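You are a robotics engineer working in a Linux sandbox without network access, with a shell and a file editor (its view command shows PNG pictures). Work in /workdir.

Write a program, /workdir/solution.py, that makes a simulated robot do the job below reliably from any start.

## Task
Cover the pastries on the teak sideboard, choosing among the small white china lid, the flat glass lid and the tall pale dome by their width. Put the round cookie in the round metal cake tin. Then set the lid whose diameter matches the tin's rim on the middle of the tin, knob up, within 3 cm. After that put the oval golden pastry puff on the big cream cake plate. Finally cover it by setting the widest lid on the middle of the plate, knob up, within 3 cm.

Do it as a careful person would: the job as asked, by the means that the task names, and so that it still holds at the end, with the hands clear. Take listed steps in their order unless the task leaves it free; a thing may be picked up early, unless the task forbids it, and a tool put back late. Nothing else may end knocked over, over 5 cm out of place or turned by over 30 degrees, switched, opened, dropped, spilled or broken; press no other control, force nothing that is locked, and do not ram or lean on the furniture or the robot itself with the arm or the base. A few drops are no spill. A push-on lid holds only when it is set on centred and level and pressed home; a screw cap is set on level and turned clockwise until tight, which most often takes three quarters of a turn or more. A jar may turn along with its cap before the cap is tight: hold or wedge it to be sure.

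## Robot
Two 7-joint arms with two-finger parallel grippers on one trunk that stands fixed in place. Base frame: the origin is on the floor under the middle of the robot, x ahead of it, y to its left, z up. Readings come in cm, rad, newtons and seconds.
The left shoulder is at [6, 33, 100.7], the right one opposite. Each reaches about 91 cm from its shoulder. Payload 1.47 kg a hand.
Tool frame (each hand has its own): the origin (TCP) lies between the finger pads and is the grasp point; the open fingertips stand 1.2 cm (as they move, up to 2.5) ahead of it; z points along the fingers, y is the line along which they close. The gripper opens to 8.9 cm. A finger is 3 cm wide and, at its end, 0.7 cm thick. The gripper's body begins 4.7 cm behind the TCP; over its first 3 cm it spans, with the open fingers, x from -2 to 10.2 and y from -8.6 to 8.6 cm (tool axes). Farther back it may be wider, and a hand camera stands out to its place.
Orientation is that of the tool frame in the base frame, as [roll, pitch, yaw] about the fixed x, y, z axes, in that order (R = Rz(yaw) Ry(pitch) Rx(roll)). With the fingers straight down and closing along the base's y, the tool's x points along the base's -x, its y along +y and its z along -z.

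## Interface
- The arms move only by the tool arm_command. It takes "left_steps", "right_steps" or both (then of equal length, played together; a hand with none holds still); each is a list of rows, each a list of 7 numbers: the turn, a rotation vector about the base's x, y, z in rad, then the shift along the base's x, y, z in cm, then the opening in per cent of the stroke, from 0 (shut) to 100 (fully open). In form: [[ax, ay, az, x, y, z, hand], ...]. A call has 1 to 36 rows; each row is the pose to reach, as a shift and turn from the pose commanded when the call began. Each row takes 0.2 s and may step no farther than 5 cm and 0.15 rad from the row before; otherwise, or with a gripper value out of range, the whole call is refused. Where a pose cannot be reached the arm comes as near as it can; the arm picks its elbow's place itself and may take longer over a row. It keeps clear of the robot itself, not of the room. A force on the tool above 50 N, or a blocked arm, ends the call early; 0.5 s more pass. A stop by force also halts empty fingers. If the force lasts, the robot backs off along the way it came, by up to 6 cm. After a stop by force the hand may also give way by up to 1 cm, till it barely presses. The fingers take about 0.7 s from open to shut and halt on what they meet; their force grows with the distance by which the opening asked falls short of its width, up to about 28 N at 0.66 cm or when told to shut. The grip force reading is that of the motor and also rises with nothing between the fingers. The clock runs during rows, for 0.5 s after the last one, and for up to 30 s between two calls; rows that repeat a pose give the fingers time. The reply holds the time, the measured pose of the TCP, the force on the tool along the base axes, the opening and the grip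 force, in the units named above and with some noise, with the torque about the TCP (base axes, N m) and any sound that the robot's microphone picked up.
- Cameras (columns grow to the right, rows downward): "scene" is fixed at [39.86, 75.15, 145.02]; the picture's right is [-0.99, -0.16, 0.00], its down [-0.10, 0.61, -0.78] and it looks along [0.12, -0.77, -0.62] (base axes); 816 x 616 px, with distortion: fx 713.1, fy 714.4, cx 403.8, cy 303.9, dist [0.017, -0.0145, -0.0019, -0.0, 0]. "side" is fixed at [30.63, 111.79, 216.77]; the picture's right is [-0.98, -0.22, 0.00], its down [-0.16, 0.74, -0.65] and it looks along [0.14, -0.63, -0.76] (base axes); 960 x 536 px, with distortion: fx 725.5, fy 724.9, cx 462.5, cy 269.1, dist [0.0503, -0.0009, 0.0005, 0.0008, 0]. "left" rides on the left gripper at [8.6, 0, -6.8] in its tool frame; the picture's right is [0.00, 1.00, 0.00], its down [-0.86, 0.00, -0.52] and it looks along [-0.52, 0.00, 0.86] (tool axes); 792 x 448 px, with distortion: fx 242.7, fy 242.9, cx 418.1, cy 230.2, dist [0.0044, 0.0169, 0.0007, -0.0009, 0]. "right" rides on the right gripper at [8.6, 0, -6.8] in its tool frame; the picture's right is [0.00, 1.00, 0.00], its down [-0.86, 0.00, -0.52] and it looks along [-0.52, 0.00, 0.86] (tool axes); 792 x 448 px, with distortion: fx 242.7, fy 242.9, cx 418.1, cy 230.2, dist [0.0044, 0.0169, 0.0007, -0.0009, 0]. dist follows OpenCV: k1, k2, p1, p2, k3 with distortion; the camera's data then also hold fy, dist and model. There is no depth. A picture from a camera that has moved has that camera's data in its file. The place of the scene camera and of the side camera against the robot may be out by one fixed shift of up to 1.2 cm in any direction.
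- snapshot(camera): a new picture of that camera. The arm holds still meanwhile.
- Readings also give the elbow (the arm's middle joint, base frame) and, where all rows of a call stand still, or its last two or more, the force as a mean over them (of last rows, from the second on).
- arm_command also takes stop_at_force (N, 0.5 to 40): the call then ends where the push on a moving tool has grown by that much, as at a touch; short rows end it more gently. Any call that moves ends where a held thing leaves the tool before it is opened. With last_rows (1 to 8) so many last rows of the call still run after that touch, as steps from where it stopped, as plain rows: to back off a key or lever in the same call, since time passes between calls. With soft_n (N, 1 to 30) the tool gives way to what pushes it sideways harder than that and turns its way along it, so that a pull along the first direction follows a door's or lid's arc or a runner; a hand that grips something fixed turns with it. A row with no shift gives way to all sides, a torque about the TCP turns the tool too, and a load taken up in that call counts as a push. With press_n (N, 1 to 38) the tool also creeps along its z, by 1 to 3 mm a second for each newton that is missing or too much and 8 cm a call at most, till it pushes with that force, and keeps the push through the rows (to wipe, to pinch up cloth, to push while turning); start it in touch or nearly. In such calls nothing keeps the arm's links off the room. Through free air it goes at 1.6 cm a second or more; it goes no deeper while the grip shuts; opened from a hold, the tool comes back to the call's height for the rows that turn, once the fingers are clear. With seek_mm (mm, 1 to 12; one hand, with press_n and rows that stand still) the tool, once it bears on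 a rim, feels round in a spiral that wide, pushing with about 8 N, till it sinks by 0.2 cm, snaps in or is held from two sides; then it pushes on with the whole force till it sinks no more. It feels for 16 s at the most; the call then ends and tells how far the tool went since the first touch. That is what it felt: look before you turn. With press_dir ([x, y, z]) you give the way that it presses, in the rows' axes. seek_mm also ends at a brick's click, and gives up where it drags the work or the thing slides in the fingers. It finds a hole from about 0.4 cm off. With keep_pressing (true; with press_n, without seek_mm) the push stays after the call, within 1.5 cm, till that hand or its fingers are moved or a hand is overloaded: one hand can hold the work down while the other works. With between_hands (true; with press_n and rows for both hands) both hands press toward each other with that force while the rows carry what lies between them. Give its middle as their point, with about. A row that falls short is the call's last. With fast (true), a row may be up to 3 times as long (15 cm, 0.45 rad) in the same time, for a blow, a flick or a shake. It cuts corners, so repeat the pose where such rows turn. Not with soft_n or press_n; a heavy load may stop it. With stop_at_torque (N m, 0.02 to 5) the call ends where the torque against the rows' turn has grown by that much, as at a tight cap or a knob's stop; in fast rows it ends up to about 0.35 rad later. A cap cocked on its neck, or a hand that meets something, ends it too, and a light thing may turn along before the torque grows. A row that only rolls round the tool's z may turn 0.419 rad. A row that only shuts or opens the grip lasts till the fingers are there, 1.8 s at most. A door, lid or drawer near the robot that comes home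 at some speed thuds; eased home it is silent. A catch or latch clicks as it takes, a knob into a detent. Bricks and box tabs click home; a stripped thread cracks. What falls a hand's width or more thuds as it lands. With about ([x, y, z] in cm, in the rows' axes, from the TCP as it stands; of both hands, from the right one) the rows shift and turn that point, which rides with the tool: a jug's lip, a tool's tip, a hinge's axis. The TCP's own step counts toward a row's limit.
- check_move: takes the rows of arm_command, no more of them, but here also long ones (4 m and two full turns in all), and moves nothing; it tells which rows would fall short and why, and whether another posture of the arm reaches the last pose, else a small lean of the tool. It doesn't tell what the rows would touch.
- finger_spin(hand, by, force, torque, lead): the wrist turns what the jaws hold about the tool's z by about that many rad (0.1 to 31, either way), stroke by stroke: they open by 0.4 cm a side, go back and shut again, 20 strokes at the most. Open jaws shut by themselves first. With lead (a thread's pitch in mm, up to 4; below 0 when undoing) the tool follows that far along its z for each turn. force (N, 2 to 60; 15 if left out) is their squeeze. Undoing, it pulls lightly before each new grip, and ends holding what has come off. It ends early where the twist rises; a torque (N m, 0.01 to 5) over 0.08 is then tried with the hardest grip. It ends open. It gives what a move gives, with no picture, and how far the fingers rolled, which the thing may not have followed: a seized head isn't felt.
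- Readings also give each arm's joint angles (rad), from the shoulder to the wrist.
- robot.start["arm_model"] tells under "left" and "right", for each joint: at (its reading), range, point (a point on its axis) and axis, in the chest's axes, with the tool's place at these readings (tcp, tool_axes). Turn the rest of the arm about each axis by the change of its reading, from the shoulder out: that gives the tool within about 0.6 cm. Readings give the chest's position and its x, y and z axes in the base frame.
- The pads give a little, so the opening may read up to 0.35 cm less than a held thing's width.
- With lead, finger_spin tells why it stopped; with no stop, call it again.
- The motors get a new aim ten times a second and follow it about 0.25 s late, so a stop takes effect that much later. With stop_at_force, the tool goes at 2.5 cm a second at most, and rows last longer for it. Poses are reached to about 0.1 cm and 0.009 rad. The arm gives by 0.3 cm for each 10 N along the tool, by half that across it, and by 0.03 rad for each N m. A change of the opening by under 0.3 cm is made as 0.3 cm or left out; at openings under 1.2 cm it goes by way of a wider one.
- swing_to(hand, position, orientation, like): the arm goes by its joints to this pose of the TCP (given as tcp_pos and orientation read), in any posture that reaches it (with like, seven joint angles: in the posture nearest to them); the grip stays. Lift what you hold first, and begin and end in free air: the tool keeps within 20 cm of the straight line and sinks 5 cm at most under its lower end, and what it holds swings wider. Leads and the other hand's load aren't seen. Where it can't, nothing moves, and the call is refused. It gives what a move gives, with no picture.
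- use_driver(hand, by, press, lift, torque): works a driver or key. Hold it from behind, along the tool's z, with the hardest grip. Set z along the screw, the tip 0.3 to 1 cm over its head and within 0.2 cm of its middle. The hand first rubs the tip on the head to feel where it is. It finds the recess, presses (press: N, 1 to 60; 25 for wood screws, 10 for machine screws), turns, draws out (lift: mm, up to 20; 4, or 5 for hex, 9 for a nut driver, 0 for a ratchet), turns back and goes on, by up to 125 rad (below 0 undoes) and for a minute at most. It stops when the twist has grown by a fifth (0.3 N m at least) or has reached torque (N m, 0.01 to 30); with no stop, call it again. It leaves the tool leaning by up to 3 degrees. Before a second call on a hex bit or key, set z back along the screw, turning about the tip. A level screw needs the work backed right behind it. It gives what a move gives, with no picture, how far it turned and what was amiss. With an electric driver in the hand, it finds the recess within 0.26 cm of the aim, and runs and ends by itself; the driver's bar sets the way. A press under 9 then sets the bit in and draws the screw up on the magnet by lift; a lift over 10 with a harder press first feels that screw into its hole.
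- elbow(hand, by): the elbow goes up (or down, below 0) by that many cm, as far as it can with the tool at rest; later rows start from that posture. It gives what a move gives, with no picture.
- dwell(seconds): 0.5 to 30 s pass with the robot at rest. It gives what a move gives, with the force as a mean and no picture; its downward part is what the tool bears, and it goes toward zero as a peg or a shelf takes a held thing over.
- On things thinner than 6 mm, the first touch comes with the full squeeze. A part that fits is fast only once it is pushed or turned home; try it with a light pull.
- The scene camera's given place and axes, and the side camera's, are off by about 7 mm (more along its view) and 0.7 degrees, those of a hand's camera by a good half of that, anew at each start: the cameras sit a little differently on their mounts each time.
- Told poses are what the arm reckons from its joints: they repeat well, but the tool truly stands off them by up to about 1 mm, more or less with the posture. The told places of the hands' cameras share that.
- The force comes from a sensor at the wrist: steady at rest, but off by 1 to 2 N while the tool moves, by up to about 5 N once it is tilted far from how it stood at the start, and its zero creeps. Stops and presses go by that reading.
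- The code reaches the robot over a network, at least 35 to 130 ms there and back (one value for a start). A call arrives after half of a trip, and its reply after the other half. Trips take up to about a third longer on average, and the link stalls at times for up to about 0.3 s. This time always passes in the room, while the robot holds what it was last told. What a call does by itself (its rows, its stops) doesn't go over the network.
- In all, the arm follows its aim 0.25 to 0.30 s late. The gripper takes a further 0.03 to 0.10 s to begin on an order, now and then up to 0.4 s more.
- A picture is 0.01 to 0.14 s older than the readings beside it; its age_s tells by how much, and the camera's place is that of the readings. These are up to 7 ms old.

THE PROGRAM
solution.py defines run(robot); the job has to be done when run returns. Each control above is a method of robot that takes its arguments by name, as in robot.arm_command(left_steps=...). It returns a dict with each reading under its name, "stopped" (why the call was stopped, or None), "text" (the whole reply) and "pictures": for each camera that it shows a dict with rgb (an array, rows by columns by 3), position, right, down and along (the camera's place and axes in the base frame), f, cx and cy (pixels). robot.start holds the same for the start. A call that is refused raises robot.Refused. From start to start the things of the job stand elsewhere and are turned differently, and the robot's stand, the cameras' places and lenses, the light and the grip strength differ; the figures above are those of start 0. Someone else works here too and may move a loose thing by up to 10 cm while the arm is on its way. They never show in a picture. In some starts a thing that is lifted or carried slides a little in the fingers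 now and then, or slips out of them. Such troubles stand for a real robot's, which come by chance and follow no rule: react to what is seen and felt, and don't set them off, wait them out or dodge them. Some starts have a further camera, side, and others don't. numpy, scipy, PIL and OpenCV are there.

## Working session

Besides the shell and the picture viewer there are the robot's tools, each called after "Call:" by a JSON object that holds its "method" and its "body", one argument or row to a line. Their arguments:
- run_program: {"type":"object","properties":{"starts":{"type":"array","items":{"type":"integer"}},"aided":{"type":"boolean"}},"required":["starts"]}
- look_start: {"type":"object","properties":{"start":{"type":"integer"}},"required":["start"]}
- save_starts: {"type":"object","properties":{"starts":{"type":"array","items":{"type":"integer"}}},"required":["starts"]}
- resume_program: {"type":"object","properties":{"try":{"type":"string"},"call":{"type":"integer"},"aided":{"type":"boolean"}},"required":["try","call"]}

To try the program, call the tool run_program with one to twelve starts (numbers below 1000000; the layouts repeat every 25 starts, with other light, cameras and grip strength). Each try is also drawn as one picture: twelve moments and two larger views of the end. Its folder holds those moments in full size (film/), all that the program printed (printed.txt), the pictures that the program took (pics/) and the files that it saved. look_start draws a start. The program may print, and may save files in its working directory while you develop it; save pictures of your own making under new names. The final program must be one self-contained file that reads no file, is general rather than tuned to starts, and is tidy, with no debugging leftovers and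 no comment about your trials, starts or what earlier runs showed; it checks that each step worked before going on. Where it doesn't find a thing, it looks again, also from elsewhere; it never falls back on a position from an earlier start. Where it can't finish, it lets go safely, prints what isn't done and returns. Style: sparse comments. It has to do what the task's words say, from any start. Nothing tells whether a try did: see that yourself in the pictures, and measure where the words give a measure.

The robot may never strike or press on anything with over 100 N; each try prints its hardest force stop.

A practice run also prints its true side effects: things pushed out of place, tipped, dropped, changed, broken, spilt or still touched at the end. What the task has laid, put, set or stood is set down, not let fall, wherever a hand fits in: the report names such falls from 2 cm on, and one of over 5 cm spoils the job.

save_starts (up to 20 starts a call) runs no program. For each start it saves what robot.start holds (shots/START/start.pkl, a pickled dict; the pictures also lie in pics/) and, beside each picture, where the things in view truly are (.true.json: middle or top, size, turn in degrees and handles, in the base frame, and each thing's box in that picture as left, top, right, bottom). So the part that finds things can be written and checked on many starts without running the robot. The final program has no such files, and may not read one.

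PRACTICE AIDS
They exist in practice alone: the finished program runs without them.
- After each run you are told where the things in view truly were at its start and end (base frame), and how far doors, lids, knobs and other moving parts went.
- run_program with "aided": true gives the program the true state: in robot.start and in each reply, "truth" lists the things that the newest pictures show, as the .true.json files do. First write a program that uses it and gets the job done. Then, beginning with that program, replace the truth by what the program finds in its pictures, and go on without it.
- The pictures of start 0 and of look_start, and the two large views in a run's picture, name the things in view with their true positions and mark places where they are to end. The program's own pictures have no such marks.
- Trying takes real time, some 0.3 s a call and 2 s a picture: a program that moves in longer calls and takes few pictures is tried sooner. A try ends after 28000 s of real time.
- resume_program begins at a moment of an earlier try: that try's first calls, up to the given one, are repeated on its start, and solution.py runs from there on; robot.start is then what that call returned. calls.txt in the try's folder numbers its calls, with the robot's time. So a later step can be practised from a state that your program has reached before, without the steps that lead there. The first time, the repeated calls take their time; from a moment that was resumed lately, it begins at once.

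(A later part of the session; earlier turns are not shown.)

```bash
cd /workdir && cat src/c_motion.py src/c_sight.py
```

```text
class Body:
    """The robot's readings, and moves that keep clear of the room."""

    def __init__(self, robot):
        self.robot, self.reading = robot, robot.start
        self.arms = {hand: Arm(robot.start, hand) for hand in HANDS}
        self.asked = {hand: min(self.gap(hand), STROKE) for hand in HANDS}
        self.things = known_things()
        self.room, self.hand = None, "left"

    def gap(self, hand):
        return self.reading[hand + "_finger_gap"]

    def squeeze(self, hand):
        return self.reading[hand + "_finger_force"]

    def joints(self, hand):
        return np.array(self.reading[hand + "_joint angles"])

    def bearing(self, hand, point):
        """Direction of a point from the shoulder: the heading at which the wrist is in mid range."""
        x, y = point[:2] - self.arms[hand].points[0, :2]
        return np.arctan2(y, x)

    def pose(self, hand):
        """The measured pose, its heading counted the way round that the wrist is wound."""
        tcp, (roll, pitch, yaw) = np.array(self.reading[hand + "_tcp_pos"]), self.reading[hand + "_orientation"]
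        wound = self.bearing(hand, tcp) + self.arms[hand].side * self.joints(hand)[6]
        return np.array([*tcp, wrap(roll - np.pi), -pitch, wound + wrap(yaw - wound)])

    def bulk(self, hand):
        middles, radii = self.arms[hand].spheres(self.arms[hand].forward(self.joints(hand)[None]), self.gap(hand))
        return middles[0], radii

    def solids(self, but=None):
        parts = [part for thing in self.things if thing.at is not None and thing is not but for part in thing.solids()]
        return np.r_[self.room.furniture, np.reshape(parts, (-1, 8))]

    def parked(self, hand):
        """Solids that stand for an arm when it is parked."""
        x, y, _ = HOMES[hand]
        return np.array([[x, y, 126, 0, 0, 16, 8, 0], [5, 1.1 * y, 118, 0, 0, 24, 14, 0]])

    def send(self, hand, rows, **guard):
        openings = np.full(len(rows), 100 * np.clip(self.asked[hand] / STROKE, 0, 1))
        self.reading = self.robot.arm_command(**{hand + "_steps": np.c_[rows, openings].tolist()}, **guard)
        return self.reading["stopped"]

    def set_gap(self, hand, gap):
        self.asked[hand] = float(gap)
        self.send(hand, np.zeros((1, 6)))

    def move(self, hand, keys, stride=3.5, **guard):
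        """Go through the key poses; gives the reason if the arm stopped early."""
        here = self.pose(hand)
        poses = between(np.vstack([here, keys]), stride, 0.13)
        most = 36 if np.ptp(poses[:, 5]) < 2 else 22     # rows a call, which must turn by less than half a circle
        for part in np.array_split(poses, -(-len(poses) // most)):
            turns = Rotation.from_matrix(tool_axes(part) @ tool_axes(here).T).as_rotvec()
            stopped = self.send(hand, np.c_[turns, part[:, :3] - here[:3]], **guard)
            here = self.pose(hand)
            if stopped:
                return stopped
            if np.abs((here - part[-1]) * [1, 1, 1, 10, 10, 10]).max() > 0.8:
                return "the arm fell short"
        return None

    def nearest(self, hand, way):
        return np.linalg.norm(way - self.pose(hand), axis=1).argmin()

    def go(self, hand, keys):
        """Move through free air; if the arm is stopped, it goes back a little the way it came."""
        way = np.vstack([self.pose(hand), between(np.vstack([self.pose(hand), keys]), 3.5, 0.13)])
        stopped = self.move(hand, keys)
        if stopped:
            self.move(hand, way[self.nearest(hand, way)::-1][:4])
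            raise Stuck(stopped)

    def strain(self, hand, keys, gap, solids, lead_in=False, margin=0):
        """Cost of leading the hand through key poses [path, key, pose]: closeness to solids and lack of reach.

        The shoulder's dead point is avoided too, since the elbow may leave it to either side.
        """
        arm, keys = self.arms[hand], np.concatenate([np.tile(self.pose(hand), (len(keys), 1, 1)), keys], 1)
        skip = between(keys[:, :2], 9, 0.5).shape[1] - 1 if lead_in else 0
        frames, misses = arm.follow(self.joints(hand), between(keys, 9, 0.5))
        middles, radii = arm.spheres([part[:, skip:] for part in frames], np.reshape(gap, (-1, 1)))
        clear = np.stack([(outside(*gaps) - radii.astype(np.float32)).min(-1) for gaps in self.room.gaps(middles, solids)], -1)
        close = np.maximum(0, 3.5 - clear) ** 2
        spare = arm.reach - np.linalg.norm(frames[2][:, skip:, 5] - arm.points[0], axis=-1).max(1)
        axes = np.moveaxis(frames[3], 2, 0)
        dead = np.sqrt(np.abs(1 - (axes[0] * axes[2]).sum(-1) ** 2) + (axes[1] * axes[3]).sum(-1) ** 2).min(1)
        return (close.max(1).sum(1) + 2 * close.mean(1).sum(1) + 200 * np.maximum(0, margin - clear.min((1, 2)))
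                + 600 * np.maximum(0, 0.5 - dead) ** 2 + 10 * np.maximum(0, 1.5 - spare) ** 2
                + 400 * np.maximum(0, misses[:, skip:].max(1) - 0.1) + 3 * misses.max(1))

    def travel(self, hand, goal, but=None):
        """Take the empty hand to a pose by the clearest way with two turning points."""
        here, (middles, radii) = self.pose(hand), self.bulk(other(hand))
        keep = radii > 1.9
        solids = np.r_[self.solids(but), np.c_[middles, 0 * middles[:, :2], radii + 1, radii + 1, 0 * radii][keep][::2]]

        def keys(trials):
            shares = np.array([[1 / 3], [2 / 3]])
            vias = here + shares * (goal - here) + trials.reshape(-1, 2, 6)
            vias[..., 2] = np.maximum(vias[..., 2], TOP + 10)
            return np.concatenate([vias, np.tile(goal, (len(trials), 1, 1))], 1)

        def cost(trials):
            legs = np.diff(keys(trials), axis=1, prepend=np.tile(here, (len(trials), 1, 1)))
            rows = np.maximum(np.linalg.norm(legs[..., :3], axis=-1) / 3.5, np.linalg.norm(legs[..., 3:], axis=-1) / 0.13)
            return self.strain(hand, keys(trials), self.gap(hand), solids) + 0.3 * rows.sum(1)

        reach = np.tile([14, 14, 12, 0.1, 0.5, 0.6], 2)
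        best, value = search(cost, -reach, reach, usual=0, size=64)
        if value > 2 * HOPELESS:
            raise Stuck(f"no clear way for the {hand} hand")
        self.go(hand, keys(best[None])[0])

    def park(self, hand):
        """Draw a hand back beside its shoulder, out of the other's way."""
        home, here = HOMES[hand], self.pose(hand)
        if np.linalg.norm(here[:3] - home) < 12:
            return

        def cost(trials):
            effort = np.linalg.norm(trials[:, :3] - home, axis=1) + 3 * np.abs(trials[:, 3:] - here[3:]).sum(1)
            return self.strain(hand, trials[:, None], self.gap(hand), self.solids(), lead_in=True) + effort

        self.travel(hand, search(cost, [*home - 6, 0, -0.2, -2.8], [*home + 6, 0, 0.5, 2.8], size=48)[0])

    def take_up(self, hand):
        self.park(other(hand))
        self.hand = hand

    def watch(self, point, height):
        """Bring a hand camera to look down on a point from about this height, its picture lying along the sideboard."""
        def cost(hand, trials):
            tool, solids = tool_axes(trials), np.r_[self.solids(), self.parked(other(hand))]
            ray = point - eye_of(trials)
            aim = (ray * (tool @ [-0.28, 0, 0.96])).sum(1) / np.linalg.norm(ray, axis=1)
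            view = 600 * (1 - aim) + 25 * (ray[:, :2] ** 2).sum(1) / height ** 2 + 0.2 * (ray[:, 2] + height) ** 2
            return (self.strain(hand, trials[:, None], self.gap(hand), solids, lead_in=True) + view
                    + 12 * (trials[:, 5] - self.room.heading) ** 2)

        low, high = [*point + [-35, -25, height - 22], 0, 0, -2.5], [*point + [5, 25, height], 0, 0.9, 2.5]
        plans = {hand: search(lambda trials: cost(hand, trials), low, high, size=64, rounds=6) for hand in HANDS}
        hand = min(HANDS, key=lambda hand: plans[hand][1] + 25 * (hand != self.hand))
        self.take_up(hand)
        self.travel(hand, plans[hand][0])


def other(hand):
    return HANDS[hand == "left"]


class Sight(Body):
    """Finds the room and the things in it."""

    def __init__(self, robot):
        super().__init__(robot)
        self.cameras = [camera for camera in robot.start["pictures"] if camera not in HANDS]
        self.gains = {camera: white_balance(picture) for camera, picture in robot.start["pictures"].items()}
        self.errors = {camera: np.zeros(3) for camera in self.gains}
        self.trust, self.held = dict.fromkeys(HANDS, 0.4), None

    def view(self, camera, picture=None):
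        view = View(picture or self.robot.snapshot(camera=camera)["pictures"][camera], self.gains[camera])
        if camera in HANDS:
            if self.trust[camera] < 0.85 and not self.held:
                self.align_with_fingers(camera, view)
            view.eye += tool_axes(self.pose(camera)) @ self.errors[camera]
        else:
            view.eye += self.errors[camera]
        for hand in HANDS:
            middles, radii = self.bulk(hand)
            view.blank(middles, radii + (0.1 if hand == camera else 1))
        return view

    def align_with_fingers(self, hand, view):
        """Learn how a hand's camera sits on its mount from where it sees the fingers."""
        pose, gap, layer = self.pose(hand), self.gap(hand), view.layer("black")
        finger = across(FINGER, 0.075, 5) + [0, gap / 2, fingertip(gap)]
        points = np.r_[finger, finger * [1, -1, 1]]

        def cost(errors):
            return 0.02 * (errors ** 2).sum(1) - view.match(layer, (points - errors[:, None, None]) @ tool_axes(pose).T + pose[:3])

        error, value = search(cost, [-1.3] * 3, [1.3] * 3, size=192, rounds=7)
        if -value > self.trust[hand]:
            self.errors[hand], self.trust[hand] = error, -value

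    def align_with_things(self, camera, view):
        """Learn the error of a fixed camera from the things that a hand's camera has placed."""
        layers = {thing: view.layer(thing.colour) for thing in self.things if thing.at is not None}

        def cost(errors, slack):
            shifts = np.c_[errors, np.zeros((len(errors), 4))]
            return -sum(view.likeness(layer, thing, thing.state() - shifts, slack) for thing, layer in layers.items())

        rough, _ = search(lambda errors: cost(errors, 0.9), [-3.5] * 3, [3.5] * 3)
        self.errors[camera], _ = search(lambda errors: cost(errors, 0), rough - 1.5, rough + 1.5, size=64, rounds=5)
        view.eye += self.errors[camera]

    def find_room(self, views):
        """Match the furniture's edges; a trial gives the sideboard's middle, and its heading in degrees."""
        layers = [(view, view.layer(kind), edges) for view in views for kind, edges in LANDMARKS.items()]

        def cost(trials, spread, count):
            turns = Rotation.from_euler("z", -trials[:, 2:], degrees=True).as_matrix()[:, None]
            middles = bundle(trials[:, 0], trials[:, 1], TOP)[:, None, None]
            return -sum(len(edges) * view.match(layer, (across(edges, spread, count) - MIDDLE) @ turns + middles)
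                        for view, layer, edges in layers)

        def refined(trial, spread):
            reach = spread * np.array([6, 9, 7])
            return search(lambda trials: cost(trials, spread, 10), trial - reach, trial + reach, trial)

        if self.room:
            rough = [np.array([*self.room.to_base(MIDDLE)[:2], np.degrees(self.room.heading)])]
        else:
            grid = np.mgrid[35:90:3.0, -55:56:5, -66:67:4].reshape(3, -1).T
            rough = peaks(grid, cost(grid, 2.5, 4), 10, [7, 7, 7])
        best, _ = min((refined(trial, 1) for trial in rough), key=lambda fit: fit[1])
        best, _ = refined(best, 0.3)
        heading = np.radians(best[2])
        self.room = Room(*best[:2] - Rotation.from_euler("z", heading).apply(MIDDLE)[:2], heading)

    def resting(self, thing, trials):
        """The states in which the thing comes to rest at these places: level, or leaning on another thing.

        The heights and leans of the trials are corrections, which count only where it may lie askew.
        """
        rests, radius = np.zeros((len(trials), 7)), thing.radius
        for under in self.things:
            if (thing.pinch and not under.lost and under not in (thing, self.held and self.held.thing)
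                    and under.radius > max(4, 0.8 * radius) and (thing.at is None or under.at[2] < thing.at[2] + 0.5)):
                x, y = (under.at[:2] - trials[:, :2]).T
                away, rise = np.hypot(x, y) + 1e-6, under.seat(thing)[2] - TOP
                hollow = thing.height > 3
                pivot = (away ** 2 + radius ** 2 - under.radius ** 2) / (2 * away) if hollow else away - under.radius
                slope = np.where(pivot < 0, 0, np.minimum(rise / (radius + np.abs(pivot)), 0.8))
                height, angle = np.where(pivot < 0, rise, radius * slope), np.arcsin(slope)
                higher = (pivot < (0.9 * radius if thing.knob else 0)) & (height > rests[:, 2])
                rests[higher] = bundle(0, 0, height, 0, angle * y / away, -angle * x / away, 0)[higher]
        states = trials + rests + [0, 0, TOP, 0, 0, 0, 0]
        level = (np.hypot(rests[:, 4], rests[:, 5]) == 0) & (not thing.tumbled())
        states[level] -= trials[level] * [0, 0, 1, 0, 1, 1, 0]
        states[:, 2] = np.maximum(states[:, 2], TOP + radius * np.sin(np.hypot(states[:, 4], states[:, 5])))
        return states

    def guesses(self, thing):
        """Trials spread over the sideboard, or round the thing's last place."""
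        yaws = np.arange(4 if thing.oval else 1) * np.pi / 4
        depth, along, yaw = (part.ravel() for part in np.meshgrid(np.arange(2, 46), np.arange(88), yaws))
        trials = np.c_[self.room.to_base(bundle(depth, along, 0)), bundle(yaw, 0, 0, 1)]
        return trials if thing.lost else trials[np.linalg.norm(trials[:, :2] - thing.at[:2], axis=1) < 12]

    def fit(self, thing, views, measure=False):
        """The state in which the thing is seen best, how well, and how well it is seen at its last place."""
        alike = [thing.colour] if thing.colour == "golden" or thing.tumbled() else ["grey", "pale"]
        rivals = [item for item in self.things if item is not thing and not item.lost and not item.floor
                  and (item.colour in alike or self.held and item is self.held.thing)]
        layers = [view.layer(thing.colour, rivals) for view in views]

        def cost(trials, slack=0):
            states = self.resting(thing, trials)
            seen = np.array([view.likeness(layer, thing, states, slack) for view, layer in zip(views, layers)])
            walls = self.room.gaps(states[:, :3] + [0, 0, thing.height], self.room.furniture[:2])
            buried = sum((upright < 0) * np.maximum(0, thing.radius - 2.5 - level) for level, upright in walls)
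            return ((trials * [0, 0, 0.1, 0, 1, 1, 0]) ** 2).sum(1) + 0.1 * buried - (seen * np.abs(seen)).sum(0)

        def refined(trial):
            leaning = self.resting(thing, trial[None] + [0, 0, 0, 0, 0.01, 0, 0])[0, 4:6].any()
            reach = np.array([1.5, 1.5, 2 * leaning, 0.5 * thing.oval, 0.2 * leaning, 0.2 * leaning, 0.08 * measure])
            return search(cost, trial - reach, trial + reach, trial, size=8 * np.count_nonzero(reach) ** 2 + 16, rounds=6)

        fits, before, doubt = [], 0, np.array([0.35, 0.35, 0, 0, 0, 0, 0])
        if thing.at is not None:
            last = thing.state() * [1, 1, 0, 1, 0, 0, 1]
            last[4:6] = 0 if thing.lost else thing.lean - self.resting(thing, last[None])[0, 4:6]
            fits, before = [refined(last)], search(cost, last - doubt, last + doubt, size=16, rounds=1)[1]
            if thing.lost and thing.tumbled():
                reach = np.array([10, 10, 1, 0, 0.4, 0.4, 0])
                fits.append(refined(search(lambda trials: cost(trials, 0.7), last - reach, last + reach, size=768)[0]))
        if thing.lost or fits[0][1] > -0.3 * len(views):
            trials = self.guesses(thing)
            if len(trials):
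                fits += map(refined, peaks(trials, cost(trials, 0.45 + 0.05 * thing.radius), 4, [2.5, 2.5]))
        best, value = min(fits, key=lambda fit: fit[1])
        return self.resting(thing, best[None])[0], *np.sqrt(np.maximum(0, [-value, -before]))

    def find(self, thing, views, measure=False):
        """Update where the thing lies, and if asked its width; False if it is not seen."""
        state, clearness, _ = self.fit(thing, views, measure)
        if clearness > SEEN:
            thing.settle(state)
            if measure:
                thing.width = 2 * thing.rings[0][1] * state[6]
        return clearness > SEEN

    def screened(self, thing, eyes):
        """Whether a tall thing stands between this one and each eye."""
        rays = np.linspace(eyes, thing.at + [0, 0, thing.height], 40, axis=-2)
        tall = [item.solids()[0] for item in self.things if item is not thing and item.at is not None and item.height > 3]
        return np.any([outside(*gaps).min(-1) < 0.8 for gaps in self.room.gaps(rays, np.reshape(tall, (-1, 8)))], 0)

    def look_again(self, thing, view):
        thing.lost = not (self.find(thing, [view]) or self.screened(thing, view.eye))

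    def check(self, thing, views):
        """Update the place of a thing that may be half hidden, but only if it is seen better elsewhere; gives its shift."""
        (state, clearness, before), place = self.fit(thing, views), thing.at
        least, lead = (0.2, 0.1) if len(views) > 1 and thing.colour == "grey" else (0.45, 0.2)
        if clearness > max(least, before + lead):
            thing.settle(state)
        return np.linalg.norm(thing.at - place)

    def check_others(self, thing, views):
        """Check all other things that lie in the open; gives the largest shift."""
        known, shifts = [item for item in self.things if not item.lost], [0]
        for item in known:
            hidden = any(cover.at[2] + cover.height > item.at[2] + item.height
                         and np.linalg.norm((cover.at - item.at)[:2]) < cover.radius - 2 for cover in known)
            if item is not thing and not hidden:
                shifts.append(self.check(item, views))
        return max(shifts)

    def views(self):
        return [self.view(camera) for camera in (self.hand, *self.cameras)]

    def seek(self, thing, measure=False):
        """Look for a thing over the whole sideboard, from one place after another."""
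        thing.lost = True
        stations = [] if thing.at is None else [np.append(self.room.from_base(thing.at)[:2], TOP)]
        for station in stations + [MIDDLE + shift for shift in ([0, 0, 0], [0, -20, 0], [0, 25, 0], [12, -5, 0])]:
            try:
                self.watch(self.room.to_base(station), 34)
            except Stuck:
                continue
            if self.find(thing, self.views(), measure):
                return True
        return False

    def survey(self):
        """Find the room and the things in the first pictures, then measure them from above."""
        first = {camera: self.view(camera, picture) for camera, picture in self.robot.start["pictures"].items()}
        self.find_room(first.values())
        for thing in reversed(self.things):
            self.find(thing, first.values())
        middle = np.mean([thing.at for thing in self.things if thing.floor and not thing.lost] or [self.room.to_base(MIDDLE)], 0)
        self.hand = min(HANDS, key=lambda hand: np.linalg.norm(middle - self.arms[hand].points[0]))
        self.watch(self.room.to_base(MIDDLE), 38)
        above = self.view(self.hand)
        missing = [thing for thing in reversed(self.things) if not self.find(thing, [above], measure=True)]
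        for camera in self.cameras:
            self.align_with_things(camera, first[camera])
        self.find_room([above, *first.values()])
        for thing in missing:
            self.seek(thing, measure=True)
```

```bash
cd /workdir && cat src/d_job.py
```

```text
@dataclass
class Grip:
    hand: str
    thing: Thing
    heading: float
    tilt: float
    roll: float
    shy: float          # from 0 for a deep grip to 1 for the very fingertips
    swing: float        # turn between taking and setting down
    short: float        # how far short of the middle it is set down, to spare reach
    aside: np.ndarray   # shift of the hover pose
    path: list          # shifts and tips by which the thing is drawn out

    def __post_init__(self):
        self.facing = self.heading + np.arctan(np.tan(self.roll) * np.sin(self.tilt))     # of the pads, seen from above
        self.span = self.thing.span(self.facing)

    def pose(self, base, tip=0):
        return tipped(self.level(base, self.heading), base, np.add(self.thing.lean, tip))

    def level(self, base, heading):
        return grip_pose(self.thing, base, self.roll, self.tilt, heading, self.span, self.shy)

    def hover(self):
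        return backed_off(self.pose(self.thing.at), 6, 4) + self.aside

    def drawn_out(self):
        return [self.pose(self.thing.at + shift, tip) for shift, tip in self.path]

    def shaky(self):
        return self.span > 2.2 * self.thing.pinch[1] or abs(self.roll) > 0.15 or self.shy > 0.4


class Job(Sight):
    def __init__(self, robot):
        super().__init__(robot)
        self.mishaps, self.trail, self.shifted = [], [], []
        self.undone = ["cookie into the tin", "matching lid on the tin", "puff onto the plate", "widest lid on the plate"]

    def in_place(self, thing, vessel):
        if thing.lost or vessel.lost:
            return False
        off = thing.at - vessel.seat(thing)
        room = 2.0 if thing.knob else vessel.radius - thing.radius if vessel.height > 3 else 4.0
        return np.hypot(*off[:2]) < room and abs(off[2]) < 1 and np.hypot(*thing.lean) < 0.15

    def arch(self, thing, start, goal):
        """Heights over the straight way, at the SHARES, at which the thing clears what is beneath even if it slides in the fingers."""
        if goal[2] == TOP:
            return 1.2 * SHARES
        solids = self.solids(thing)[len(FURNITURE):] * [1, 1, 1, 1, 1, 1, 1, 0]
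        points = np.linspace(start, goal + 0 * start, 41, axis=-2)
        beneath = np.stack([level < thing.radius + 1.5 for level, _ in self.room.gaps(points, solids)], -1)
        ground = np.where(beneath, solids[:, 2] + solids[:, 5], TOP + 0.8).max(-1)
        steps = maximum_filter1d(ground, 11, mode="nearest") - points[..., 2]
        clearance = (2.6 if thing.knob else 1.6) + thing.radius * np.sin(np.hypot(*thing.lean))
        return np.concatenate([steps[..., ::5], ground[..., -1:] - goal[2]], -1) + clearance

    def way_out(self, thing, goal):
        """Shifts of the thing's base, and how it is tipped there, by which it is drawn out from what hems it in.

        A lid under the blind cannot be lifted far, so its near edge is raised to pass over the plate's rim.
        """
        solids, raised, start = self.solids(thing), 1.05 * UP[:3], thing.at + 2.6 * UP[:3]
        if goal[2] == TOP:
            return [(0 * raised if thing.knob else raised, 0)]

        def under_blind(places):
            return self.room.from_base(places)[..., 0] + thing.radius - FURNITURE[0, 0]

        roofed = thing.height < 3 and under_blind(start) > 0
        fixed = np.arange(len(solids)) < len(FURNITURE)
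        bottoms, tops = solids[:, 2] - solids[:, 5], solids[:, 2] + solids[:, 5]
        beside = (tops > start[2] - (0.6 if roofed else 2.4)) & (bottoms < start[2] + thing.height)
        above = fixed & (bottoms < start[2] + thing.height + 10)
        if thing.flat() or any(level < thing.radius - 1 for level, _ in self.room.gaps(thing.at, solids[beside & ~fixed])):
            return [(raised, 0), (start - thing.at, 0)]

        def places(trials):
            return start + bundle(trials[..., ::2], trials[..., 1::2], 0)

        def cost(trials):
            stops = np.concatenate([places(0 * trials[:, :2]), places(trials), np.tile(goal, (len(trials), 1, 1))], 1)
            points = np.linspace(stops[:, 1:], stops[:, :-1], 10, endpoint=False, axis=2)
            gaps = np.stack([level for level, _ in self.room.gaps(points, solids)], -1) - thing.radius
            close = np.maximum(0, 2.5 - gaps) ** 2 + 10 * np.maximum(0, 0.5 - gaps)
            tight = close[:, :2][..., beside].reshape(len(trials), 20, -1)
            cramped = (np.maximum(0, [[6], [14]] - (gaps[:, :2, 0][..., above] + thing.radius)) * [[0.6], [0.25]]) ** 2
            brink = np.maximum(0, thing.radius + 5 - self.room.from_base(stops[:, 1:3])[..., 0]) ** 2
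            return ((tight.max(1) + tight.mean(1)).sum(1) + 3 * close[:, 1, 0][:, above].sum(1) + cramped.sum((1, 2))
                    + close[:, 2][..., above].max(1).sum(1) + 0.4 * self.arch(thing, stops[:, 2], goal).mean(1)
                    + 0.5 * brink.sum(1) + 0.15 * np.linalg.norm(np.diff(stops[:, :3], axis=1), axis=-1).sum(1))

        stops = places(search(cost, [-5, -5, -18, -18], [5, 5, 18, 18], usual=0, size=256, rounds=6)[0])
        tips = roofed * np.clip(0.22 - 0.04 * under_blind(stops), 0, 0.3)
        shifts = stops - thing.at + np.outer(thing.radius * np.sin(tips), UP[:3])
        return [(raised, 0), *zip(shifts, np.outer(tips, self.room.turn[:2, 1])), (shifts[-1], 0)]

    def way_over(self, grip, pose, start, goal):
        """From a pose that holds the thing at `start`: the poses along its arch, on the goal, and drawn back."""
        toward = (self.arms[grip.hand].points[0] - goal) * [1, 1, 0]
        down = grip.level(goal + np.multiply.outer(grip.short, toward / np.linalg.norm(toward)), grip.heading + grip.swing)
        way = [pose + share * (down - pose) + rise * UP for share, rise in zip(SHARES, self.arch(grip.thing, start, goal))]
        return [*way, down, backed_off(down, 5, 5)]

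    def plan_grip(self, hand, thing, goal, path, size):
        """The best way for this hand to take the thing and to set it down, with its cost."""
        solids = np.r_[self.solids(thing), self.parked(other(hand))]
        easy, here = self.bearing(hand, thing.at), self.pose(hand)
        tilts, roll, liking = ((0, 1.35), 0, 0.8) if thing.knob else ((-0.65, 1.0), 0.25, 0)
        if thing.flat():
            tilts, roll = (-0.5, 0.5), 0

        def grips(trials):
            return Grip(hand, thing, *trials.T[:6], bundle(*trials.T[6:], 0, 0, 0, 0), path)

        def cost(trials):
            grip = grips(trials)
            keys = [grip.hover(), grip.pose(thing.at), *grip.drawn_out()]
            keys += self.way_over(grip, keys[-1], thing.at + path[-1][0], goal)
            length, width = thing.pinch[:2]
            slant = (length ** 2 - width ** 2) * np.sin(2 * (grip.facing - thing.yaw)) * 2 / grip.span ** 2
            by_corners = (thing.flat() and goal[2] > TOP) * ramp(np.abs(grip.tilt), 0.11, 0.19)
            unease = ((8 if thing.knob else 20 if roll else 150) * (grip.tilt - liking) ** 2 + 30 * by_corners + 300 * grip.roll ** 2
                      + np.abs(grip.swing) + 6 * grip.short ** 2 + 0.15 * (grip.aside ** 2).sum(-1) + np.abs(grip.heading - here[5])
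                      + 100 * slant ** 2 + 8 * (grip.span - 2 * width) + 20 * grip.shy + 8 * self.screened(thing, eye_of(keys[0])))
            return self.strain(hand, np.stack(keys, 1), thing.opening(grip.facing), solids, True, thing.margin) + unease

        best, value = search(cost, [easy - 3, tilts[0], -roll, 0, -1.7, 0, -5, -5],
                             [easy + 3, tilts[1], roll, bool(thing.knob), 1.7, thing.leeway(), 5, 5],
                             [easy if thing.knob else np.nan, np.nan, np.nan, 0, self.bearing(hand, goal) - easy, 0, 0, 0], size, rounds=6)
        return grips(best), value

    def choose_grip(self, thing, goal):
        """Plan for the hand at work; search harder, and for the other hand, while no good plan is found."""
        plans, path = [], self.way_out(thing, goal)
        for hand, size, good in ((self.hand, 96, 25), (other(self.hand), 96, 40), (self.hand, 400, 60), (other(self.hand), 400, 0)):
            grip, value = self.plan_grip(hand, thing, goal, path, size)
            plans.append((value + 12 * (hand != self.hand) + 20 * self.mishaps.count((hand, thing)), value, grip))
            rank, value, grip = min(plans, key=lambda plan: plan[0])
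            if rank < good:
                break
        return grip, value

    def clearing(self, thing):
        """The most open spot nearby to which the thing could slide; for a flat one, where a hand can stand upright."""
        solids, shares = self.solids(thing), np.linspace(0, 1, 8)[:, None]
        standing = (solids[:, 2] - solids[:, 5] < thing.at[2] + thing.height) & (solids[:, 2] + solids[:, 5] > thing.at[2] + 0.5)

        def crowding(trials):
            places = thing.at + shares * bundle(*trials.T[:2], 0)[:, None]
            gaps = np.stack([level for level, _ in self.room.gaps(places, solids)], -1)
            scrape = np.maximum(0, np.minimum(gaps[:, 0], thing.radius + 1) - gaps.min(1))[:, standing]
            brink = np.maximum(0, thing.radius + 3.5 - self.room.from_base(places[:, -1])[:, 0])
            cost = (np.maximum(0, thing.radius + 8 - gaps[:, -1]) ** 2).sum(1) + 100 * (scrape.sum(1) + brink)
            if thing.flat():
                upright = grip_pose(thing, places[:, -1], 0, 0.1, trials[:, 2], thing.span(0), 0)[:, None]
                cost += 2 * np.min([self.strain(hand, upright, thing.opening(0), solids, lead_in=True) for hand in HANDS], 0, initial=40)
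            return cost + np.linalg.norm(trials[:, :2], axis=1)

        return np.append(thing.at[:2] + search(crowding, [-12, -12, -2.5], [12, 12, 2.5], size=192)[0][:2], TOP)

    def draw_out(self, thing, goal):
        """Slide a pastry that the fingers cannot get round to the goal, with shut fingertips on its top."""
        solids, shift, spot = self.solids(thing), (goal - thing.at) * [1, 1, 0], thing.at + [0, 0, thing.height]

        def poses(trials):
            touch = backed_off(bundle(*spot, 0, *trials.T), fingertip(0), 1.5 * np.abs(np.sin(trials[:, :1])))
            touch[:, :2] += (1.5 * np.sign(trials[:, 0]) * np.cos(trials[:, 0]))[:, None] * bundle(np.cos(trials[:, 1]), np.sin(trials[:, 1]))
            end = touch + np.r_[shift, 0, 0, 0]
            return np.stack([backed_off(touch, 3, 4), touch + 2.5 * UP, touch, end, backed_off(end, 3, 5)], 1)

        plans = {hand: search(lambda trials: self.strain(hand, poses(trials), 0, np.r_[solids, self.parked(other(hand))], True),
                              [0, -3], [1.1, 3], size=48) for hand in HANDS}
        hand = min(HANDS, key=lambda hand: plans[hand][1] + 15 * (hand != self.hand))
        if plans[hand][1] > HOPELESS:
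            raise Stuck(f"the {thing.name} is out of reach")
        hover, above, touch, end, clear = poses(plans[hand][0][None])[0]
        self.take_up(hand)
        self.asked[hand] = 0
        self.travel(hand, hover)
        if self.move(hand, [above, touch - UP], stride=0.4, stop_at_force=3) and self.pose(hand)[2] < touch[2] + 2:
            self.move(hand, self.pose(hand) + end - touch, stride=0.6, press_n=3, press_dir=[0, 0, -1])
            thing.at = goal
        self.move(hand, [self.pose(hand) + 2 * UP, backed_off(self.pose(hand), 3, 5)])

    def approach(self, grip):
        """Bring the open fingers round the thing, looking at each stage; False if anything there has moved."""
        hand, thing = grip.hand, grip.thing
        place, yaw = thing.at, thing.yaw
        self.take_up(hand)
        self.asked[hand] = float(thing.opening(grip.facing))
        self.travel(hand, grip.hover())
        views = self.views()
        self.look_again(thing, views[0])

        def undisturbed(leeway):
            turned = thing.oval and abs(wrap(2 * (thing.yaw - yaw))) > 0.6
            return not thing.lost and not turned and np.linalg.norm(thing.at - place) < leeway

        if self.check_others(thing, views) > 1 or not undisturbed(1.2):
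            return False
        clear = not self.move(hand, backed_off(grip.pose(thing.at), 2, 1), stop_at_force=8)
        self.look_again(thing, self.view(hand))
        if clear and undisturbed(1.5):
            place, clear = thing.at, self.settle(grip)
            views = self.views()
            self.check_others(thing, views)
            if self.check(thing, views[:1]) < 0.7 and clear:
                thing.at = place
                return True
        if not clear:
            self.mishaps.append((hand, thing))
            thing.margin = min(thing.margin + 0.3, 0.6)
        self.move(hand, backed_off(self.pose(hand), 4, 4))
        return False

    def settle(self, grip):
        """Lower the fingers round the thing; for a flat one, so far that they rest on the top once they are closed."""
        hand, thing = grip.hand, grip.thing
        pose = grip.pose(thing.at)
        if not thing.flat():
            self.move(hand, [backed_off(pose, 2, 1), pose], stride=0.5, stop_at_force=5)
            return np.linalg.norm((self.pose(hand) - pose)[:3]) < 0.4
        growth = fingertip(grip.span) - fingertip(self.gap(hand))
        self.move(hand, [backed_off(pose, 2, 1), pose + 0.8 * UP], stride=0.5, stop_at_force=5)
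        self.move(hand, pose - 0.7 * UP, stride=0.2, stop_at_force=3)
        touch = self.pose(hand)
        return touch[2] < pose[2] - growth + 0.45 and not self.move(hand, touch + (growth - 0.14) * UP)

    def holds(self, grip):
        return 1.1 * grip.thing.pinch[1] < self.gap(grip.hand) < grip.span + 0.8 and self.squeeze(grip.hand) > 1.6

    def pinch(self, grip):
        """Close on a brittle pastry until it is held with 5 to 10 N; the jaws make a fine step only with a run-up."""
        gap = grip.span + 0.05
        while gap > 1.1 * grip.thing.pinch[1]:
            self.set_gap(grip.hand, gap)
            force = self.squeeze(grip.hand)
            if force > 5:
                return
            if force > 1.6:
                self.set_gap(grip.hand, gap + 1)
            gap -= (7.5 - force) / 30 if force > 1.6 else JAW_STEP

    def carry(self, grip, keys, stride):
        """Take the held thing through the key poses, noting the way, and go on if it only shifts in the fingers."""
        hand, way = grip.hand, between(np.vstack([self.pose(grip.hand), keys]), stride, 0.13)
        while len(way):
            stopped = self.move(hand, way, stride=1.2 * stride)
            passed = self.nearest(hand, way) + 1 if stopped else len(way)
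            self.trail, way = [*self.trail, *way[:passed]], way[passed:]
            if self.holds(grip) and self.squeeze(hand) < 3:
                self.set_gap(hand, self.asked[hand] - JAW_STEP)
            if not self.holds(grip):
                raise Stuck(f"the {grip.thing.name} slipped out")
            if stopped and "left the tool" not in stopped:
                raise Stuck(stopped)
        grip.thing.at = self.held_at(grip)

    def lift(self, grip):
        self.held, self.trail = grip, [self.pose(grip.hand)]
        if grip.thing.knob:
            self.set_gap(grip.hand, 0)
        else:
            self.pinch(grip)
        if not self.holds(grip):
            raise Stuck(f"the fingers missed the {grip.thing.name}")
        keys = grip.drawn_out()
        self.carry(grip, keys[:1], 0.5)
        self.carry(grip, keys, 1.5)

    def cross(self, grip, goal):
        """Carry the held thing to just over the goal, turning as suits best now; gives the height for setting it down."""
        solids, pose, start = self.solids(grip.thing), self.pose(grip.hand), self.held_at(grip)
        turned = pose[5] - grip.heading

        def cost(trials):
            grip.swing, grip.short = trials.T
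            keys = np.stack(self.way_over(grip, pose, start, goal), 1)
            return self.strain(grip.hand, keys, grip.span + 1, solids) + np.abs(grip.swing - turned) + 6 * grip.short ** 2

        (grip.swing, grip.short), value = search(cost, [turned - 1.7, 0], [turned + 1.7, grip.thing.leeway()], size=32)
        if value > HOPELESS:
            raise Stuck(f"the place for the {grip.thing.name} is out of reach")
        *way, down, _ = self.way_over(grip, pose, start, goal)
        self.carry(grip, way, 3)
        return down[2]

    def deliver(self, grip, vessel):
        for _ in range(4):
            level = self.cross(grip, vessel.seat(grip.thing))
            if self.check(vessel, self.views()) < 0.8 and self.lower(grip, level):
                return
        vessel.lost = True
        raise Stuck(f"the {grip.thing.name} does not come to rest on the {vessel.name}")

    def lower(self, grip, level):
        """Go down until the held thing is borne; False if that is not felt with the hand at about this level.

        With a flat thing the hand stops just short, since fingertips that land tighten their grip.
        """
        hand, flat, (force, creep) = grip.hand, grip.thing.flat(), (4.5, 0.2) if grip.thing.knob else (2, 0.07)
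        for height, stride, push in ((1.8, 0.5, force + 2.5), (0.45, 2.5 * creep, force + 0.5), (0.25 if flat else -1, creep, force)):
            pose = self.pose(hand)
            touched = self.move(hand, pose + (level + height - pose[2]) * UP, stride=stride, stop_at_force=push)
            if not self.holds(grip):
                return True
        return (touched or flat) and self.pose(hand)[2] < level + 1.6

    def release(self):
        grip, self.held = self.held, None
        hand, thing = grip.hand, grip.thing
        thing.yaw += self.pose(hand)[5] - grip.heading
        thing.at, thing.lean, thing.lost, thing.fell = self.held_at(grip), (0, 0), True, not self.holds(grip)
        self.set_gap(hand, max(self.gap(hand), 2 * thing.pinch[1]) + (2.0 if thing.knob else 1.0))
        pose = self.pose(hand)
        self.move(hand, [backed_off(pose, 2, 1), backed_off(pose, 5, 5)])

    def held_at(self, grip):
        pose = self.pose(grip.hand)
        return pose[:3] - grip_pose(grip.thing, np.zeros(3), *pose[3:], grip.span, grip.shy)[:3]

    def put_back(self):
        """After a mishap: take what is still held back along its way, and set it down where it was."""
        grip = self.held
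        if self.holds(grip):
            self.move(grip.hand, [*self.trail[:0:-1], self.trail[0] + 1.8 * UP], stride=1.5)
            self.lower(grip, self.trail[0][2])
        self.release()

    def try_once(self, thing, vessel):
        """Carry the thing to the vessel or, if it cannot be held well where it lies, only into the open."""
        goal, direct, solids = vessel.seat(thing), True, self.solids(thing)
        grip, cost = self.choose_grip(thing, goal)
        awkward = (grip.shaky() or thing.flat() and cost > 40) and self.shifted.count(thing) < 2
        if (awkward or cost > HOPELESS) and thing.at[2] < TOP + 1.5:
            spot = self.clearing(thing)
            if np.linalg.norm(spot - thing.at) > 2:
                shifting, shifting_cost = self.choose_grip(thing, spot)
                if cost > HOPELESS or shifting_cost < cost + 30:
                    goal, direct, grip, cost = spot, False, shifting, shifting_cost
        if cost > HOPELESS:
            if direct or thing.knob:
                raise Stuck(f"the {thing.name} is out of reach")
            self.draw_out(thing, goal)
        elif self.approach(grip):
            if np.abs(self.solids(thing) - solids).max() > 1:
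                grip.path = self.way_out(thing, goal)
            self.lift(grip)
            if direct:
                self.deliver(grip, vessel)
            else:
                self.lower(grip, self.cross(grip, goal))
                self.shifted.append(thing)
            self.release()

    def bring(self, thing, vessel):
        """Put the thing in or on the vessel, and see that it is there. If it fell there, it is set down anew."""
        for tries_left in range(11, -1, -1):
            for item in (vessel, thing):
                if item.lost and not self.seek(item):
                    raise Stuck(f"the {item.name} is nowhere to be seen")
            if self.in_place(thing, vessel) and not (thing.fell and tries_left > 3):
                return
            if not tries_left:
                raise Stuck(f"the {thing.name} could not be brought to the {vessel.name}")
            try:
                self.try_once(thing, vessel)
            except Stuck as trouble:
                print(f"Trying again: {trouble}")
                self.mishaps.append((self.hand, thing))
                if self.held:
                    self.put_back()
                else:
                    self.seek(thing)
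            views = self.views()
            thing.lost = not self.find(thing, views)
            if not thing.lost:
                self.check(thing, views[:1])     # the hand's camera is the nearest, and has the last word
            self.check_others(thing, views)

    def do(self):
        self.survey()
        cookie, puff, tin, plate, *lids = self.things
        lids = [lid for lid in lids if lid.width]
        if len(lids) < 2 or not tin.width:
            raise Stuck("the tin and the lids could not be measured")
        fitting, widest = min(lids, key=lambda lid: abs(lid.width - tin.width)), max(lids, key=lambda lid: lid.width)
        if fitting is widest or abs(fitting.width - tin.width) > 2:
            raise Stuck("no lid of the tin's width is to be seen")
        steps = [(cookie, tin), (fitting, tin), (puff, plate), (widest, plate)]
        for thing, vessel in steps:
            self.bring(thing, vessel)
            self.undone.pop(0)
        self.undone = ["the last check of both lids"]
        self.watch(self.room.to_base(MIDDLE), 38)
        views = self.views()
        for lid, vessel in steps[1::2]:
            lid.lost = not self.find(lid, views)
            self.bring(lid, vessel)


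def run(robot):
    job = Job(robot)
    try:
        job.do()
    except (Stuck, robot.Refused) as trouble:
        if job.held:
            job.put_back()
        print(f"Stopped: {trouble}. Not done: {'; '.join(job.undone)}.")
```

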